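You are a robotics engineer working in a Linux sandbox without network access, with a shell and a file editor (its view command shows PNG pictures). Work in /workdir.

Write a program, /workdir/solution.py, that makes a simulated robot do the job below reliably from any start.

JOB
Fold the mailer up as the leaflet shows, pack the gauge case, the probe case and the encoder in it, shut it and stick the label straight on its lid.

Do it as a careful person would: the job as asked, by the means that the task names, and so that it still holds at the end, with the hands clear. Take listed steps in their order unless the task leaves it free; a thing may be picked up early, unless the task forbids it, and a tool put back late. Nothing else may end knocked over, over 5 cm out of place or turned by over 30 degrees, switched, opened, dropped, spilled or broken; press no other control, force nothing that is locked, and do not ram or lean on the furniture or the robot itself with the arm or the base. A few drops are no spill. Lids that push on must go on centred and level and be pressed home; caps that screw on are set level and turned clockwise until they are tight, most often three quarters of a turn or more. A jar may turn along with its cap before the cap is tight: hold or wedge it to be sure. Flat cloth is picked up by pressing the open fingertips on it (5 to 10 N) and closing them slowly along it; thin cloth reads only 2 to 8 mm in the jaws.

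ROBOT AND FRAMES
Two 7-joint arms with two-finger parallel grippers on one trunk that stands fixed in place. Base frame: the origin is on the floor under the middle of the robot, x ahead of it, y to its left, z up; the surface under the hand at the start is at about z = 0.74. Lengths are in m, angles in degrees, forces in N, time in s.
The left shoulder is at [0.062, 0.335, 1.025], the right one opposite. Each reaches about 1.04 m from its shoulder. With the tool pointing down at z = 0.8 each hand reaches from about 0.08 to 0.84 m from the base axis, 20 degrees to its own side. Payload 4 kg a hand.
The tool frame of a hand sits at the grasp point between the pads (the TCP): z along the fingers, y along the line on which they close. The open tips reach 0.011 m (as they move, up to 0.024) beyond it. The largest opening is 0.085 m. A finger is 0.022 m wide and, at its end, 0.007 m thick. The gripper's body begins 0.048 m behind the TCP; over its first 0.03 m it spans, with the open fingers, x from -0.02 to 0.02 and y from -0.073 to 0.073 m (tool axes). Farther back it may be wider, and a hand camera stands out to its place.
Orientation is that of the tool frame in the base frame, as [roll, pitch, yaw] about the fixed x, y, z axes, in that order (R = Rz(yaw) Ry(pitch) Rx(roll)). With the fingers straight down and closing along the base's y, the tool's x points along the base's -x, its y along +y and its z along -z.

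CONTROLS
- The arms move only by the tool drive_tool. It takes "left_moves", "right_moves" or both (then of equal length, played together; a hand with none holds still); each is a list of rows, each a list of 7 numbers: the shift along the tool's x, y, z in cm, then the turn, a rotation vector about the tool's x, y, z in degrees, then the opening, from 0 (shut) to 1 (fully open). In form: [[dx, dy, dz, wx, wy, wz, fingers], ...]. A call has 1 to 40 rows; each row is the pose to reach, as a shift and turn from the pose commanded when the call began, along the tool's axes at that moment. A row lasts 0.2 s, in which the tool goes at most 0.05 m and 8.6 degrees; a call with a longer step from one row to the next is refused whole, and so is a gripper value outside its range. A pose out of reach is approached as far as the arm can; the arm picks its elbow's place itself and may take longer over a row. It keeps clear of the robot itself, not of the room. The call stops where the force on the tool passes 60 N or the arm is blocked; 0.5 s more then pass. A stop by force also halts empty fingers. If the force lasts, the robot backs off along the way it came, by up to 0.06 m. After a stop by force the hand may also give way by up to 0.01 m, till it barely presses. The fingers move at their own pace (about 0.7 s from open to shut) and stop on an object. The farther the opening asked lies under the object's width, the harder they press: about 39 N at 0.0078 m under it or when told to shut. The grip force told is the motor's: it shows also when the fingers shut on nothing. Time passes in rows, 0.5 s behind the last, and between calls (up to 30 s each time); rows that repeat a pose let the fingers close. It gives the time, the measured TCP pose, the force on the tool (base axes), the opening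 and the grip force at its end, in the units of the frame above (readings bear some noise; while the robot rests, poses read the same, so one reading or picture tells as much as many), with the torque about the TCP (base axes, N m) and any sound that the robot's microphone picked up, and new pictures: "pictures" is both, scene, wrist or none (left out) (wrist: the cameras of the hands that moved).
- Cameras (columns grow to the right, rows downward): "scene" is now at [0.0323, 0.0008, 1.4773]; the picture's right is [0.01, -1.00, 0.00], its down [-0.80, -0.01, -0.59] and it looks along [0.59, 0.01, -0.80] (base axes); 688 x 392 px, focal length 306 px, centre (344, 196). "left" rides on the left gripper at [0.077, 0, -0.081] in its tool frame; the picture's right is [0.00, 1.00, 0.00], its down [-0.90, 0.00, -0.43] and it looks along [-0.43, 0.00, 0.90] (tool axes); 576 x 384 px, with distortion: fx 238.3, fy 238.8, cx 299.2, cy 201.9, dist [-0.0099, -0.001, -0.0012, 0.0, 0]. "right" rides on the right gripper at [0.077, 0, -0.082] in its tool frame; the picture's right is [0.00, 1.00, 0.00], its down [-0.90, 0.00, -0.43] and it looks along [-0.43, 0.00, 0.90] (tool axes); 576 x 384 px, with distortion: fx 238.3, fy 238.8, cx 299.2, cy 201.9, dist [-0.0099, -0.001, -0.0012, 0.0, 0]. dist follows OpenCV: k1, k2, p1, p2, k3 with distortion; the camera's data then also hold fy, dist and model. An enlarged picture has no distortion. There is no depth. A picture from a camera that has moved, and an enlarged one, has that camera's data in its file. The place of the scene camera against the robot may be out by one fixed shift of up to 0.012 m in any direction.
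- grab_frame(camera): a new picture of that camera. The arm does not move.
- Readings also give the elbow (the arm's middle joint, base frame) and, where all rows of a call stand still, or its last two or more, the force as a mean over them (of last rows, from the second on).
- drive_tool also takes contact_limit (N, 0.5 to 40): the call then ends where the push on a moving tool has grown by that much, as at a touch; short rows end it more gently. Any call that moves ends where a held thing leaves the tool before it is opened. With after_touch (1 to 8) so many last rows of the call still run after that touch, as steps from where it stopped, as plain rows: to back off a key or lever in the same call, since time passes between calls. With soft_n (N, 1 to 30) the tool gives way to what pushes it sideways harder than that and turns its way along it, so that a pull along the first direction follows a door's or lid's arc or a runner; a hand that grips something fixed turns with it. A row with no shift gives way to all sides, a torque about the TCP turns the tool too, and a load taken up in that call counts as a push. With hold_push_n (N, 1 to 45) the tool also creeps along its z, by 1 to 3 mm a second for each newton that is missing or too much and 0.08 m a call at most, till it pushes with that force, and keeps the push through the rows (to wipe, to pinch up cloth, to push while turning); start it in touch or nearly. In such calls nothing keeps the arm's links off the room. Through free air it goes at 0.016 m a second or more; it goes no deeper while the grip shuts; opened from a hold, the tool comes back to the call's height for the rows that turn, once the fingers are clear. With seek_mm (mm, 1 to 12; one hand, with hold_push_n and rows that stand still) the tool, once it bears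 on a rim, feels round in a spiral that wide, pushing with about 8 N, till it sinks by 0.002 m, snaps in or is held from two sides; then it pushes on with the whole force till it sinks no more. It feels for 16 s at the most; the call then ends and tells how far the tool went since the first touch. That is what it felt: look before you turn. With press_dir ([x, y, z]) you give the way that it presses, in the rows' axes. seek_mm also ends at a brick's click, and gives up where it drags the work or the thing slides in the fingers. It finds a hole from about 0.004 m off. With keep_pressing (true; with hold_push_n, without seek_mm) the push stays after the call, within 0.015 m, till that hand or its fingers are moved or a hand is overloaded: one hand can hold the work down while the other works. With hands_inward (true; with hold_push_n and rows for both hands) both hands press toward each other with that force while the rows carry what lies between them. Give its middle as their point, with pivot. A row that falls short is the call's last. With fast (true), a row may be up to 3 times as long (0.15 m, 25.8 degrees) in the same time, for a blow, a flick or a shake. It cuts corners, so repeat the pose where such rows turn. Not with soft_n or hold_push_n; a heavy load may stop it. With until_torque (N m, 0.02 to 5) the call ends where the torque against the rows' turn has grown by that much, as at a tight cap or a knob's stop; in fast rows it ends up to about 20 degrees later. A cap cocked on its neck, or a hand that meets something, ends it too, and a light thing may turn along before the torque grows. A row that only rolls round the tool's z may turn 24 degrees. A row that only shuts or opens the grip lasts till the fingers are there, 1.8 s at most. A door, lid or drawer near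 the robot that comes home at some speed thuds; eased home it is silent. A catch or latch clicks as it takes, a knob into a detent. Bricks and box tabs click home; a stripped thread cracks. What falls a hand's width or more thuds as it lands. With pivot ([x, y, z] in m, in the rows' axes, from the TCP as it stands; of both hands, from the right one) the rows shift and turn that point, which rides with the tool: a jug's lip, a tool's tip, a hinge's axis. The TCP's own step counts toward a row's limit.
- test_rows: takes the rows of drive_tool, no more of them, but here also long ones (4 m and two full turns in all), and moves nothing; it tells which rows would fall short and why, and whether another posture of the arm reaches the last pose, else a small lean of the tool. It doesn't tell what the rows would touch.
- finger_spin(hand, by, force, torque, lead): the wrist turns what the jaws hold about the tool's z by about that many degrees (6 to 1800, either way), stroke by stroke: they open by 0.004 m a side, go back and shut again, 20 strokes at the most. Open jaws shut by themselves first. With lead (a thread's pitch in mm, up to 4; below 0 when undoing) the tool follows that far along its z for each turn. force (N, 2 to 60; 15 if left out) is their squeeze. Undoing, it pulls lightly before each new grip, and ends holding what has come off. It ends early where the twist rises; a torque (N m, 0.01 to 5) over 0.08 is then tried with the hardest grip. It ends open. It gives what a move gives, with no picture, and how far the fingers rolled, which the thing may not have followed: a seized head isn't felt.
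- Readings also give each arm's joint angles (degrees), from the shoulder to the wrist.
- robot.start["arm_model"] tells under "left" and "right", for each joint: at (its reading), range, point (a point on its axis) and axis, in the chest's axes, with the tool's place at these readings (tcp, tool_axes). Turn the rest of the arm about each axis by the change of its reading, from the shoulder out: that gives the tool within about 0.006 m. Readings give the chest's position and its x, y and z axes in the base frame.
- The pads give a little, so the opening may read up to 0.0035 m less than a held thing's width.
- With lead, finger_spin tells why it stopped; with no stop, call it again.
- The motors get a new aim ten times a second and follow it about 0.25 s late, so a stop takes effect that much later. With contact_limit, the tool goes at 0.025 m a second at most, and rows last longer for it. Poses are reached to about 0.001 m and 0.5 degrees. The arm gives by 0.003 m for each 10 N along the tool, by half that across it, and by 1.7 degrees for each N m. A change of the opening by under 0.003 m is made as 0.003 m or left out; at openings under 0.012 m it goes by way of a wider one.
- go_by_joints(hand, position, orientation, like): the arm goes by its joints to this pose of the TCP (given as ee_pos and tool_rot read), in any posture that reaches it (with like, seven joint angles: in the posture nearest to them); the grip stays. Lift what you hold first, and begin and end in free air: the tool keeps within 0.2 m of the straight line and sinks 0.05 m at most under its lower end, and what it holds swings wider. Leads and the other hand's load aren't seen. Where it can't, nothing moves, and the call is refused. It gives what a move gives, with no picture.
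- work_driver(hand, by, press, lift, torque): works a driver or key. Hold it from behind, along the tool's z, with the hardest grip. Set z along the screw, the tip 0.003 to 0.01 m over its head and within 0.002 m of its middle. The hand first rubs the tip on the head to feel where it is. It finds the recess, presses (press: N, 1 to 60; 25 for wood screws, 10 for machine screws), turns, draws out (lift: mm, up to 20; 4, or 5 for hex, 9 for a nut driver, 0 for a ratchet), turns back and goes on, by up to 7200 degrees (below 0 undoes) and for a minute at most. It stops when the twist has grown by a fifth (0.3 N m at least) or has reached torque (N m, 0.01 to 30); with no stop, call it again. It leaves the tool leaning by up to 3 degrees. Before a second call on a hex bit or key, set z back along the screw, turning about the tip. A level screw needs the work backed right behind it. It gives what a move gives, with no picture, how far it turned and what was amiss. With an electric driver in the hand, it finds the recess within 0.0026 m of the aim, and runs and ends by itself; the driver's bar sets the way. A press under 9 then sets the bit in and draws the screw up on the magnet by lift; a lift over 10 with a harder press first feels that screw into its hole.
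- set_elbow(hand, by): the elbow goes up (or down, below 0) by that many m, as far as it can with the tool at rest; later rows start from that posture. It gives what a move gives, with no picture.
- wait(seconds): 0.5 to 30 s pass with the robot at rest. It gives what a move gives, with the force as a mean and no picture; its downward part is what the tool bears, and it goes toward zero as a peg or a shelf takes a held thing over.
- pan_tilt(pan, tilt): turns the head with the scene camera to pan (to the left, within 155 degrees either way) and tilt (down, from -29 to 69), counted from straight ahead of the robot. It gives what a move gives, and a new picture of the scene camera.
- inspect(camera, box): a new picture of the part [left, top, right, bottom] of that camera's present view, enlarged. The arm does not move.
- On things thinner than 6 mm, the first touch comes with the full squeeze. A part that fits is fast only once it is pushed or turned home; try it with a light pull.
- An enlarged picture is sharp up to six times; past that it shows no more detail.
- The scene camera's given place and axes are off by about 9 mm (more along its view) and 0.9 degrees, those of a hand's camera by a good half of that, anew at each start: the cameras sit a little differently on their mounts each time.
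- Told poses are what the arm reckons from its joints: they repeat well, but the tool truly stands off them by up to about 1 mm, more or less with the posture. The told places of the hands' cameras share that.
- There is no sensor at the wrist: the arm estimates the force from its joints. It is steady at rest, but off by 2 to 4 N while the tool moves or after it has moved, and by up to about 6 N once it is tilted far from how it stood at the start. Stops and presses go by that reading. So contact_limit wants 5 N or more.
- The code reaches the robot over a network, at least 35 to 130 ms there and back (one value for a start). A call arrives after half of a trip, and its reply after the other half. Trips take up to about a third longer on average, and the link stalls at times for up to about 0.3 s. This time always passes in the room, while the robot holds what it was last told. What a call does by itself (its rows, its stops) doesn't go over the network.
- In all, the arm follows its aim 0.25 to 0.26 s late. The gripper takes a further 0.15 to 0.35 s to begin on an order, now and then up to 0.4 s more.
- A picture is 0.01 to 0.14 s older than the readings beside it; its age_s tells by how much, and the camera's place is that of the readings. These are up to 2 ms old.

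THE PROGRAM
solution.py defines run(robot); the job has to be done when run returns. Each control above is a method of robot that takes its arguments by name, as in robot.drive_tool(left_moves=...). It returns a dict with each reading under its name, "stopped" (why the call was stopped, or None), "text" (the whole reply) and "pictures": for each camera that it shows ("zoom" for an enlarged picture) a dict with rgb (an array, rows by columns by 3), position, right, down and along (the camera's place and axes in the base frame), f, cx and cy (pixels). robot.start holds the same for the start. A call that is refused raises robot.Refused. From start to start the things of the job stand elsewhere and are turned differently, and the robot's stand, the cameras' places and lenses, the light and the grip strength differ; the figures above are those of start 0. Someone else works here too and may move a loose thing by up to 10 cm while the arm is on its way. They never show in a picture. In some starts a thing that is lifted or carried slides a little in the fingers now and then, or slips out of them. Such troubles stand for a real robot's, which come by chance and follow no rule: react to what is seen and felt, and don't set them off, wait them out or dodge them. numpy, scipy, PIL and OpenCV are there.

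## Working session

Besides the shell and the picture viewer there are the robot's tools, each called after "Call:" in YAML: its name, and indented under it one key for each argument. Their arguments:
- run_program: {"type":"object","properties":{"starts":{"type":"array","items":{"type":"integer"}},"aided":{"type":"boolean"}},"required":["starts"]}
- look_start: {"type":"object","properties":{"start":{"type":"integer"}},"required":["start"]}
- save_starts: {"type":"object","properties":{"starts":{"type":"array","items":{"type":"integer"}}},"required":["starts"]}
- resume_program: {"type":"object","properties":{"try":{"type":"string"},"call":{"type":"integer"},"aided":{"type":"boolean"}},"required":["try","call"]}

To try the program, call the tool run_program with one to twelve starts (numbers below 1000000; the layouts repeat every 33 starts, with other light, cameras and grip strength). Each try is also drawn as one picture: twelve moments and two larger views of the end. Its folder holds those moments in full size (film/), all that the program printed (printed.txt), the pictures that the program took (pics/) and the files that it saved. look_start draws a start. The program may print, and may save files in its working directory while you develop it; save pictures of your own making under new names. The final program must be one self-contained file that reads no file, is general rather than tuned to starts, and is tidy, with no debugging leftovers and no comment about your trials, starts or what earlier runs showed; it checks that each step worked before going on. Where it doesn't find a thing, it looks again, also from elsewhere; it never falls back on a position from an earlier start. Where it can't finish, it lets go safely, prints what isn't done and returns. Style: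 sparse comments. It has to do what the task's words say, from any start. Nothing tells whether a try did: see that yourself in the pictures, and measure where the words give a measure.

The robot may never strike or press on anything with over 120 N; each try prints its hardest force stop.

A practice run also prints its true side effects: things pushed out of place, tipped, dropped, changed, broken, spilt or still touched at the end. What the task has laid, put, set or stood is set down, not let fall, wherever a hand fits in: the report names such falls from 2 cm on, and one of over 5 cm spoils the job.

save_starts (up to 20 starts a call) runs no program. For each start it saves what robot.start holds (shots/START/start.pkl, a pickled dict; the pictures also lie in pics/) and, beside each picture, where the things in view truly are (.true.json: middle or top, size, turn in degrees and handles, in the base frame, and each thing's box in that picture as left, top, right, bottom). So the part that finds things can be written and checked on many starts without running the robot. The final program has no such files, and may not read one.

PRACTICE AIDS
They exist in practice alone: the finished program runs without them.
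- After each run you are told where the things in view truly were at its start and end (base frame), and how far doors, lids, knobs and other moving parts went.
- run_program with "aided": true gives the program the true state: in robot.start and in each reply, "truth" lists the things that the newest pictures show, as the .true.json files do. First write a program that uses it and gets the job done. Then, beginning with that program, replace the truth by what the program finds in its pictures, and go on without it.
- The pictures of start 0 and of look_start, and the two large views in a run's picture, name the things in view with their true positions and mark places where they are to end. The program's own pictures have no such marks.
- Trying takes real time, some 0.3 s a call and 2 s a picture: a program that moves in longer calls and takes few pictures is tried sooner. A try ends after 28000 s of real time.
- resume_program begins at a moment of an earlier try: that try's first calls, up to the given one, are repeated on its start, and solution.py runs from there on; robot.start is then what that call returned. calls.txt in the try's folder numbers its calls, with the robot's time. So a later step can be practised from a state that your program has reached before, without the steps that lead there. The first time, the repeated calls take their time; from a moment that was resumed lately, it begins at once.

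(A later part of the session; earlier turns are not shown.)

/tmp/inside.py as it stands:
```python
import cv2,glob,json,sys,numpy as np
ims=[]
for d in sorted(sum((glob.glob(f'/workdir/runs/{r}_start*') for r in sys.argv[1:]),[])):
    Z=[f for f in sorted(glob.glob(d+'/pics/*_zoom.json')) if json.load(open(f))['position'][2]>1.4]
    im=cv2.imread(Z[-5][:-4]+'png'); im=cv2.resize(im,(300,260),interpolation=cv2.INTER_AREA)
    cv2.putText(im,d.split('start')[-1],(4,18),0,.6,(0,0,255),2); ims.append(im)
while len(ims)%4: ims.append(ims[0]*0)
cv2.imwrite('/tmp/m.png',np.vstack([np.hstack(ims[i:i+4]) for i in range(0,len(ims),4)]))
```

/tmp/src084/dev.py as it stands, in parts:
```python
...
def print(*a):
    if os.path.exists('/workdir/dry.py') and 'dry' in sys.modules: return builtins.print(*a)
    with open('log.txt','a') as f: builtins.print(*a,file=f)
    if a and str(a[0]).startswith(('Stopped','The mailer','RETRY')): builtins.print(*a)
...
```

Call:
run_program:
  starts: [4211,7001,15873,90210,333337,654321]

```text
start 4211: the program ran to its end; ended at 1080 s after 467 calls; force stops 0; side effects: none; picture: runs/102_start4211/film.png
truly, at the start (base frame, m): mailer middle [0.534, -0.07, 0.741], turned -130.0 degrees; gauge case middle [0.575, 0.327, 0.748], turned -154.0 degrees; mailer inside top [0.537, -0.073, 0.743], turned -130.0 degrees; probe case middle [0.712, 0.347, 0.748], turned 51.0 degrees; encoder middle [0.82, 0.269, 0.748], turned -32.0 degrees; label middle [0.645, -0.489, 0.815], turned -109.0 degrees; mailer right back ear middle [0.525, -0.24, 0.741], turned to 0.0 degrees (shut 90.0, open 0.0); mailer right outer wall middle [0.44, -0.182, 0.741], turned to -0.0 degrees (shut 90.0, open 0.0); mailer right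 wall top middle [0.414, -0.213, 0.741], turned to 0.0 degrees (shut 90.0, open 0.0); mailer left front ear middle [0.542, 0.099, 0.741], turned to -0.0 degrees (shut 90.0, open 0.0); mailer right inner wall middle [0.388, -0.244, 0.741], turned to 0.0 degrees (shut 90.0, open 0.0); mailer back wall middle [0.614, -0.137, 0.741], turned to -0.0 degrees (shut 90.0, open 0.0); mailer right lid wing middle [0.612, -0.299, 0.741], turned to 0.0 degrees (shut 90.0, open 0.0); mailer right front ear middle [0.368, -0.107, 0.741], turned to -0.0 degrees (shut 90.0, open 0.0); mailer lid middle [0.692, -0.203, 0.741], turned to -0.0 degrees (shut 90.0, open 0.0); mailer left wall top middle [0.654, 0.073, 0.741], turned to 0.0 degrees (shut 90.0, open 0.0)
truly, at the end (base frame, m): label middle [0.5, 0.018, 0.816], turned -91.0 degrees; mailer left wall top middle [0.507, 0.143, 0.817], turned to 89.4 degrees (shut 90.0, open 0.0); mailer left outer wall middle [0.507, 0.146, 0.779], turned to 89.6 degrees (shut 90.0, open 0.0); mailer left inner wall middle [0.507, 0.139, 0.78], turned to 90.1 degrees (shut 90.0, open 0.0); mailer right wall top middle [0.502, -0.067, 0.816], turned to 92.8 degrees (shut 90.0, open 0.0); label feeder middle [0.676, -0.5, 0.777], turned -109.0 degrees; mailer lid middle [0.505, 0.038, 0.814], turned to 91.1 degrees (shut 90.0, open 0.0); mailer right outer wall middle [0.501, -0.07, 0.779], turned to 89.7 degrees (shut 90.0, open 0.0); mailer right inner wall middle [0.502, -0.063, 0.779], turned to 86.7 degrees (shut 90.0, open 0.0)
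truly, parts that move: mailer right back ear turns from 90 (shut) to 0 (open) degrees: 0 at the start, -78.8 to 166.5 on the way, 89.6 at the end; mailer right outer wall turns from 90 (shut) to 0 (open) degrees: -0 at the start, -0 to 90.3 on the way, 89.7 at the end; mailer right wall top turns from 90 (shut) to 0 (open) degrees: 0 at the start, 0 to 94.2 on the way, 92.8 at the end; mailer left front ear turns from 90 (shut) to 0 (open) degrees: -0 at the start, -77.8 to 170.8 on the way, 89.6 at the end; mailer right inner wall turns from 90 (shut) to 0 (open) degrees: 0 at the start, -0.1 to 100.2 on the way, 86.7 at the end; mailer back wall turns from 90 (shut) to 0 (open) degrees: -0 at the start, -0 to 161.9 on the way, 90.9 at the end; mailer right lid wing turns from 90 (shut) to 0 (open) degrees: 0 at the start, 0 to 172 on the way, 92.8 at the end; mailer right front ear turns from 90 (shut) to 0 (open) degrees: -0 at the start, -77.8 to 170.6 on the way, 89.6 at the end
The mailer is folded, packed, shut and labelled.

start 7001: the program ran to its end; ended at 1025 s after 431 calls; force stops 0; side effects: none; picture: runs/102_start7001/film.png
truly, at the start (base frame, m): mailer middle [0.579, 0.082, 0.741], turned -69.0 degrees; gauge case middle [0.547, 0.515, 0.748], turned -40.0 degrees; mailer inside top [0.583, 0.084, 0.743], turned -69.0 degrees; probe case middle [0.707, 0.519, 0.748], turned 115.0 degrees; encoder middle [0.825, 0.357, 0.748], turned -91.0 degrees; label middle [0.75, -0.313, 0.815], turned -66.0 degrees; mailer left inner wall middle [0.497, 0.294, 0.741], turned to 0.0 degrees (shut 90.0, open 0.0); mailer left wall top middle [0.511, 0.256, 0.741], turned to 0.0 degrees (shut 90.0, open 0.0); mailer left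 outer wall middle [0.526, 0.218, 0.741], turned to -0.0 degrees (shut 90.0, open 0.0); mailer left back ear middle [0.626, 0.245, 0.741], turned to 0.0 degrees (shut 90.0, open 0.0); mailer left front ear middle [0.435, 0.171, 0.741], turned to -0.0 degrees (shut 90.0, open 0.0); mailer left lid wing middle [0.727, 0.274, 0.741], turned to 0.0 degrees (shut 90.0, open 0.0); mailer front wall middle [0.483, 0.044, 0.741], turned to 0.0 degrees (shut 90.0, open 0.0); mailer right front ear middle [0.533, -0.081, 0.741], turned to -0.0 degrees (shut 90.0, open 0.0); mailer back wall middle [0.676, 0.12, 0.741], turned to -0.0 degrees (shut 90.0, open 0.0); mailer right outer wall middle [0.632, -0.054, 0.741], turned to -0.0 degrees (shut 90.0, open 0.0)
truly, at the end (base frame, m): label middle [0.477, 0.01, 0.816], turned -89.0 degrees; mailer left wall top middle [0.481, 0.137, 0.817], turned to 88.8 degrees (shut 90.0, open 0.0); mailer left inner wall middle [0.481, 0.133, 0.78], turned to 90.6 degrees (shut 90.0, open 0.0); mailer right wall top middle [0.482, -0.074, 0.817], turned to 88.8 degrees (shut 90.0, open 0.0); mailer right outer wall middle [0.482, -0.077, 0.779], turned to 89.6 degrees (shut 90.0, open 0.0); mailer right lid wing middle [0.483, -0.065, 0.786], turned to 90.8 degrees (shut 90.0, open 0.0); mailer right inner wall middle [0.482, -0.07, 0.78], turned to 90.7 degrees (shut 90.0, open 0.0); mailer lid middle [0.482, 0.032, 0.814], turned to 91.0 degrees (shut 90.0, open 0.0)
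truly, parts that move: mailer left inner wall turns from 90 (shut) to 0 (open) degrees: 0 at the start, -0.1 to 123.5 on the way, 90.6 at the end; mailer left wall top turns from 90 (shut) to 0 (open) degrees: 0 at the start, 0 to 91 on the way, 88.8 at the end; mailer left outer wall turns from 90 (shut) to 0 (open) degrees: -0 at the start, -0 to 90.4 on the way, 89.6 at the end; mailer left back ear turns from 90 (shut) to 0 (open) degrees: 0 at the start, -78.8 to 167.6 on the way, 89.6 at the end; mailer left front ear turns from 90 (shut) to 0 (open) degrees: -0 at the start, -78.3 to 172 on the way, 89.6 at the end; mailer left lid wing turns from 90 (shut) to 0 (open) degrees: 0 at the start, 0 to 172 on the way, 94 at the end; mailer front wall turns from 90 (shut) to 0 (open) degrees: 0 at the start, -1 to 161.7 on the way, 89.3 at the end; mailer right front ear turns from 90 (shut) to 0 (open) degrees: -0 at the start, -78.3 to 169.8 on the way, 89.6 at the end
The mailer is folded, packed, shut and labelled.

start 15873: the program ran to its end; ended at 1065 s after 472 calls; force stops 0; side effects: none; picture: runs/102_start15873/film.png
truly, at the start (base frame, m): mailer middle [0.544, 0.034, 0.741], turned -117.0 degrees; gauge case middle [0.462, 0.451, 0.748], turned -179.0 degrees; mailer inside top [0.548, 0.032, 0.743], turned -117.0 degrees; probe case middle [0.443, 0.256, 0.748], turned 62.0 degrees; encoder middle [0.748, 0.432, 0.748], turned 147.0 degrees; label middle [0.566, -0.411, 0.815], turned -100.0 degrees; mailer left front ear middle [0.514, 0.201, 0.741], turned to -0.0 degrees (shut 90.0, open 0.0); mailer left inner wall middle [0.647, 0.237, 0.741], turned to 0.0 degrees (shut 90.0, open 0.0); mailer left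 wall top middle [0.629, 0.201, 0.741], turned to 0.0 degrees (shut 90.0, open 0.0); mailer right front ear middle [0.392, -0.04, 0.741], turned to -0.0 degrees (shut 90.0, open 0.0); mailer left outer wall middle [0.61, 0.164, 0.741], turned to -0.0 degrees (shut 90.0, open 0.0); mailer right outer wall middle [0.478, -0.096, 0.741], turned to -0.0 degrees (shut 90.0, open 0.0); mailer right wall top middle [0.46, -0.133, 0.741], turned to 0.0 degrees (shut 90.0, open 0.0); mailer right inner wall middle [0.442, -0.168, 0.741], turned to 0.0 degrees (shut 90.0, open 0.0); mailer front wall middle [0.452, 0.081, 0.741], turned to 0.0 degrees (shut 90.0, open 0.0); mailer left back ear middle [0.697, 0.108, 0.741], turned to 0.0 degrees (shut 90.0, open 0.0)
truly, at the end (base frame, m): label middle [0.504, 0.013, 0.816], turned -93.0 degrees; mailer left wall top middle [0.514, 0.14, 0.816], turned to 90.3 degrees (shut 90.0, open 0.0); label feeder middle [0.599, -0.417, 0.777], turned -100.0 degrees; mailer left inner wall middle [0.514, 0.136, 0.779], turned to 89.1 degrees (shut 90.0, open 0.0); mailer right wall top middle [0.505, -0.071, 0.816], turned to 90.4 degrees (shut 90.0, open 0.0); mailer right outer wall middle [0.505, -0.074, 0.779], turned to 89.6 degrees (shut 90.0, open 0.0); mailer right lid wing middle [0.506, -0.061, 0.786], turned to 92.7 degrees (shut 90.0, open 0.0); mailer right inner wall middle [0.505, -0.067, 0.779], turned to 89.1 degrees (shut 90.0, open 0.0); mailer lid middle [0.51, 0.034, 0.814], turned to 91.1 degrees (shut 90.0, open 0.0)
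truly, parts that move: mailer left front ear turns from 90 (shut) to 0 (open) degrees: -0 at the start, -77 to 171.5 on the way, 89.6 at the end; mailer left inner wall turns from 90 (shut) to 0 (open) degrees: 0 at the start, -0.1 to 122.7 on the way, 89.1 at the end; mailer left wall top turns from 90 (shut) to 0 (open) degrees: 0 at the start, 0 to 92.2 on the way, 90.3 at the end; mailer right front ear turns from 90 (shut) to 0 (open) degrees: -0 at the start, -77 to 167.5 on the way, 89.6 at the end; mailer left outer wall turns from 90 (shut) to 0 (open) degrees: -0 at the start, -0 to 90.3 on the way, 89.6 at the end; mailer right outer wall turns from 90 (shut) to 0 (open) degrees: -0 at the start, -0 to 90.4 on the way, 89.6 at the end; mailer right wall top turns from 90 (shut) to 0 (open) degrees: 0 at the start, 0 to 92.3 on the way, 90.4 at the end; mailer right inner wall turns from 90 (shut) to 0 (open) degrees: 0 at the start, -0.1 to 122.1 on the way, 89.1 at the end
The mailer is folded, packed, shut and labelled.

start 90210: the program ran to its end; ended at 1003 s after 426 calls; force stops 0; side effects: none; picture: runs/102_start90210/film.png
truly, at the start (base frame, m): mailer middle [0.508, 0.038, 0.741], turned -99.0 degrees; gauge case middle [0.576, 0.374, 0.748], turned -89.0 degrees; mailer inside top [0.512, 0.037, 0.743], turned -99.0 degrees; probe case middle [0.576, 0.494, 0.748], turned 136.0 degrees; encoder middle [0.722, 0.242, 0.748], turned 41.0 degrees; label middle [0.718, -0.34, 0.815], turned -74.0 degrees; mailer left inner wall middle [0.543, 0.263, 0.741], turned to 0.0 degrees (shut 90.0, open 0.0); mailer left wall top middle [0.537, 0.223, 0.741], turned to 0.0 degrees (shut 90.0, open 0.0); mailer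 left front ear middle [0.427, 0.187, 0.741], turned to -0.0 degrees (shut 90.0, open 0.0); mailer left outer wall middle [0.53, 0.182, 0.741], turned to -0.0 degrees (shut 90.0, open 0.0); mailer right front ear middle [0.386, -0.08, 0.741], turned to -0.0 degrees (shut 90.0, open 0.0); mailer front wall middle [0.406, 0.054, 0.741], turned to 0.0 degrees (shut 90.0, open 0.0); mailer right outer wall middle [0.486, -0.106, 0.741], turned to -0.0 degrees (shut 90.0, open 0.0); mailer left back ear middle [0.63, 0.156, 0.741], turned to 0.0 degrees (shut 90.0, open 0.0); mailer right wall top middle [0.48, -0.147, 0.741], turned to 0.0 degrees (shut 90.0, open 0.0); mailer right inner wall middle [0.474, -0.187, 0.741], turned to 0.0 degrees (shut 90.0, open 0.0)
truly, at the end (base frame, m): label middle [0.496, 0.016, 0.816], turned -92.0 degrees; mailer left wall top middle [0.503, 0.141, 0.817], turned to 88.8 degrees (shut 90.0, open 0.0); mailer left inner wall middle [0.503, 0.138, 0.78], turned to 90.6 degrees (shut 90.0, open 0.0); mailer right wall top middle [0.495, -0.069, 0.816], turned to 91.0 degrees (shut 90.0, open 0.0); mailer right outer wall middle [0.495, -0.072, 0.779], turned to 89.6 degrees (shut 90.0, open 0.0); mailer lid middle [0.499, 0.036, 0.814], turned to 91.1 degrees (shut 90.0, open 0.0); mailer right inner wall middle [0.495, -0.065, 0.779], turned to 88.4 degrees (shut 90.0, open 0.0)
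truly, parts that move: mailer left inner wall turns from 90 (shut) to 0 (open) degrees: 0 at the start, -0.1 to 124.1 on the way, 90.6 at the end; mailer left wall top turns from 90 (shut) to 0 (open) degrees: 0 at the start, 0 to 91.4 on the way, 88.8 at the end; mailer left front ear turns from 90 (shut) to 0 (open) degrees: -0 at the start, -78.2 to 166.1 on the way, 89.6 at the end; mailer left outer wall turns from 90 (shut) to 0 (open) degrees: -0 at the start, -0 to 90.4 on the way, 89.6 at the end; mailer right front ear turns from 90 (shut) to 0 (open) degrees: -0 at the start, -78.2 to 167.5 on the way, 89.6 at the end; mailer front wall turns from 90 (shut) to 0 (open) degrees: 0 at the start, -0.1 to 161.6 on the way, 89.3 at the end; mailer right outer wall turns from 90 (shut) to 0 (open) degrees: -0 at the start, -0 to 90.3 on the way, 89.6 at the end; mailer left back ear turns from 90 (shut) to 0 (open) degrees: 0 at the start, -78.8 to 172 on the way, 89.6 at the end
The mailer is folded, packed, shut and labelled.

start 333337: the program ran to its end; ended at 1052 s after 430 calls; force stops 0; side effects: none; picture: runs/102_start333337/film.png
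truly, at the start (base frame, m): mailer middle [0.53, 0.155, 0.741], turned -86.0 degrees; gauge case middle [0.379, 0.362, 0.748], turned 54.0 degrees; mailer inside top [0.534, 0.155, 0.743], turned -86.0 degrees; probe case middle [0.662, 0.407, 0.748], turned -144.0 degrees; encoder middle [0.495, 0.584, 0.748], turned -109.0 degrees; label middle [0.693, -0.249, 0.815], turned -98.0 degrees; mailer left inner wall middle [0.514, 0.381, 0.741], turned to 0.0 degrees (shut 90.0, open 0.0); mailer right front ear middle [0.437, 0.013, 0.741], turned to -0.0 degrees (shut 90.0, open 0.0); mailer left wall top middle [0.517, 0.341, 0.741], turned to 0.0 degrees (shut 90.0, open 0.0); mailer left outer wall middle [0.52, 0.301, 0.741], turned to 0.0 degrees (shut 90.0, open 0.0); mailer left front ear middle [0.418, 0.282, 0.741], turned to -0.0 degrees (shut 90.0, open 0.0); mailer front wall middle [0.427, 0.148, 0.741], turned to 0.0 degrees (shut 90.0, open 0.0); mailer right outer wall middle [0.541, 0.009, 0.741], turned to 0.0 degrees (shut 90.0, open 0.0); mailer right wall top middle [0.543, -0.031, 0.741], turned to 0.0 degrees (shut 90.0, open 0.0); mailer right inner wall middle [0.546, -0.072, 0.741], turned to 0.0 degrees (shut 90.0, open 0.0); mailer left back ear middle [0.623, 0.297, 0.741], turned to 0.0 degrees (shut 90.0, open 0.0)
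truly, at the end (base frame, m): label middle [0.459, 0.017, 0.816], turned -90.0 degrees; mailer left wall top middle [0.457, 0.142, 0.817], turned to 89.4 degrees (shut 90.0, open 0.0); mailer left outer wall middle [0.457, 0.145, 0.779], turned to 89.6 degrees (shut 90.0, open 0.0); mailer left inner wall middle [0.457, 0.138, 0.78], turned to 90.1 degrees (shut 90.0, open 0.0); mailer right wall top middle [0.459, -0.069, 0.817], turned to 88.9 degrees (shut 90.0, open 0.0); mailer right outer wall middle [0.459, -0.072, 0.779], turned to 89.6 degrees (shut 90.0, open 0.0); mailer lid middle [0.459, 0.037, 0.814], turned to 91.3 degrees (shut 90.0, open 0.0); mailer right inner wall middle [0.459, -0.065, 0.78], turned to 90.6 degrees (shut 90.0, open 0.0)
truly, parts that move: mailer left inner wall turns from 90 (shut) to 0 (open) degrees: 0 at the start, -0.1 to 122.9 on the way, 90.1 at the end; mailer right front ear turns from 90 (shut) to 0 (open) degrees: -0 at the start, -78.3 to 169.3 on the way, 89.6 at the end; mailer left wall top turns from 90 (shut) to 0 (open) degrees: 0 at the start, 0 to 92.6 on the way, 89.4 at the end; mailer left outer wall turns from 90 (shut) to 0 (open) degrees: 0 at the start, 0 to 90.3 on the way, 89.6 at the end; mailer left front ear turns from 90 (shut) to 0 (open) degrees: -0 at the start, -78.3 to 167.4 on the way, 89.6 at the end; mailer front wall turns from 90 (shut) to 0 (open) degrees: 0 at the start, -0.4 to 161.6 on the way, 89.4 at the end; mailer right outer wall turns from 90 (shut) to 0 (open) degrees: 0 at the start, 0 to 90.3 on the way, 89.6 at the end; mailer right wall top turns from 90 (shut) to 0 (open) degrees: 0 at the start, 0 to 91.8 on the way, 88.9 at the end
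The mailer is folded, packed, shut and labelled.

start 654321: the program ran to its end; ended at 1085 s after 454 calls; force stops 0; side effects: none; picture: runs/102_start654321/film.png
truly, at the start (base frame, m): mailer middle [0.579, 0.041, 0.741], turned 162.0 degrees; gauge case middle [0.513, 0.536, 0.748], turned 14.0 degrees; mailer inside top [0.578, 0.037, 0.743], turned 162.0 degrees; probe case middle [0.413, 0.416, 0.748], turned -118.0 degrees; encoder middle [0.66, 0.401, 0.748], turned 157.0 degrees; label middle [0.509, -0.384, 0.815], turned -85.0 degrees; mailer right back ear middle [0.419, -0.014, 0.741], turned to 0.0 degrees (shut 90.0, open 0.0); mailer right lid wing middle [0.395, -0.116, 0.741], turned to 0.0 degrees (shut 90.0, open 0.0); mailer back wall middle [0.547, -0.058, 0.741], turned to -0.0 degrees (shut 90.0, open 0.0); mailer lid middle [0.515, -0.155, 0.741], turned to 0.0 degrees (shut 90.0, open 0.0); mailer right outer wall middle [0.441, 0.087, 0.741], turned to -0.0 degrees (shut 90.0, open 0.0); mailer right wall top middle [0.402, 0.1, 0.741], turned to 0.0 degrees (shut 90.0, open 0.0); mailer right inner wall middle [0.364, 0.112, 0.741], turned to 0.0 degrees (shut 90.0, open 0.0); mailer tuck flap middle [0.484, -0.249, 0.741], turned to -0.0 degrees (shut 90.0, open 0.0); mailer left back ear middle [0.675, -0.099, 0.741], turned to 0.0 degrees (shut 90.0, open 0.0); mailer left lid wing middle [0.634, -0.195, 0.741], turned to 0.0 degrees (shut 90.0, open 0.0)
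truly, at the end (base frame, m): label middle [0.454, 0.019, 0.816], turned -91.0 degrees; label feeder middle [0.542, -0.382, 0.777], turned -85.0 degrees; mailer left wall top middle [0.46, 0.147, 0.817], turned to 90.0 degrees (shut 90.0, open 0.0); mailer left inner wall middle [0.46, 0.143, 0.78], turned to 89.4 degrees (shut 90.0, open 0.0); mailer right wall top middle [0.455, -0.063, 0.816], turned to 93.1 degrees (shut 90.0, open 0.0); mailer lid middle [0.458, 0.042, 0.814], turned to 91.1 degrees (shut 90.0, open 0.0); mailer right outer wall middle [0.455, -0.066, 0.779], turned to 89.7 degrees (shut 90.0, open 0.0); mailer right inner wall middle [0.455, -0.059, 0.779], turned to 86.4 degrees (shut 90.0, open 0.0)
truly, parts that move: mailer right back ear turns from 90 (shut) to 0 (open) degrees: 0 at the start, -78.8 to 166.6 on the way, 89.6 at the end; mailer right lid wing turns from 90 (shut) to 0 (open) degrees: 0 at the start, -0.1 to 172 on the way, 92.2 at the end; mailer back wall turns from 90 (shut) to 0 (open) degrees: -0 at the start, -0 to 162.1 on the way, 90.9 at the end; mailer lid turns from 90 (shut) to 0 (open) degrees: 0 at the start, -65.8 to 91.2 on the way, 91.1 at the end; mailer right outer wall turns from 90 (shut) to 0 (open) degrees: -0 at the start, -0 to 90.3 on the way, 89.7 at the end; mailer right wall top turns from 90 (shut) to 0 (open) degrees: 0 at the start, -0.1 to 94.1 on the way, 93.1 at the end; mailer right inner wall turns from 90 (shut) to 0 (open) degrees: 0 at the start, 0 to 110.1 on the way, 86.4 at the end; mailer tuck flap turns from 90 (shut) to 0 (open) degrees: -0 at the start, -0 to 140.8 on the way, 88.5 at the end
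The mailer is folded, packed, shut and labelled.
```

```bash
cd /workdir; cmp solution.py /tmp/solution101.py && echo same; python3 /tmp/inside.py 101 102; grep -n "#" solution.py; grep -n -i "open(\|truth\|pickle\|imwrite" solution.py
```

```text
same
181:    # Balls (x, y, z, radius in mm, tool axes) that make up the hand and wrist behind the fingers.
1049:    # Holds: the hand, its place on the mailer, its axes and the height from which it comes.
```

View /tmp/m.png

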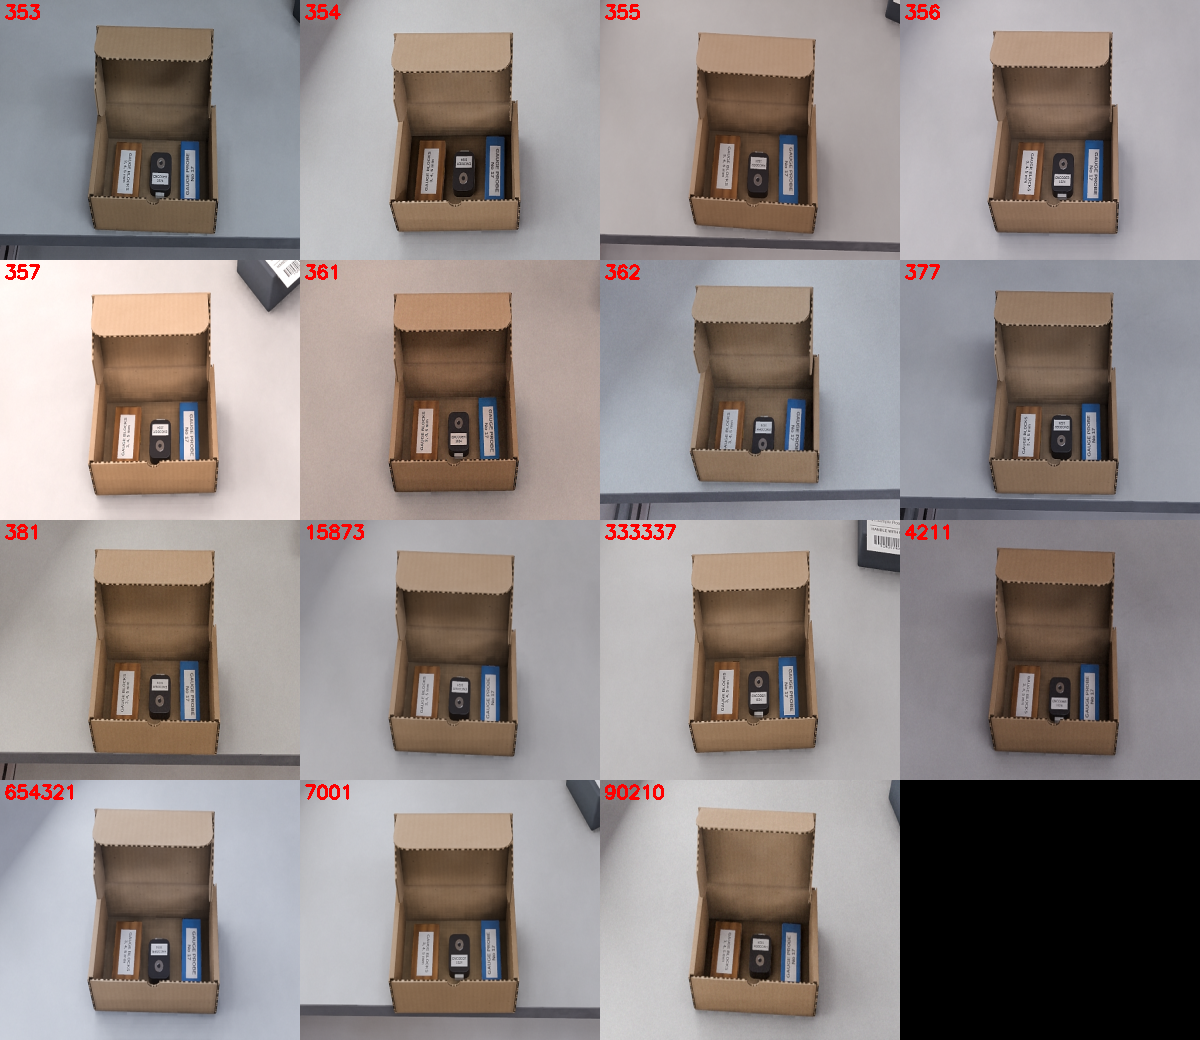

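```bash
cd /workdir && cmp solution.py /tmp/solution101.py && echo identical && python3 -c "import ast;ast.parse(open('solution.py').read());print('parses')" && wc -l solution.py && grep -nE "open\(|truth|pickle|np\.load|imread|imwrite" solution.py | head
```

```text
identical
parses
1714 solution.py
```

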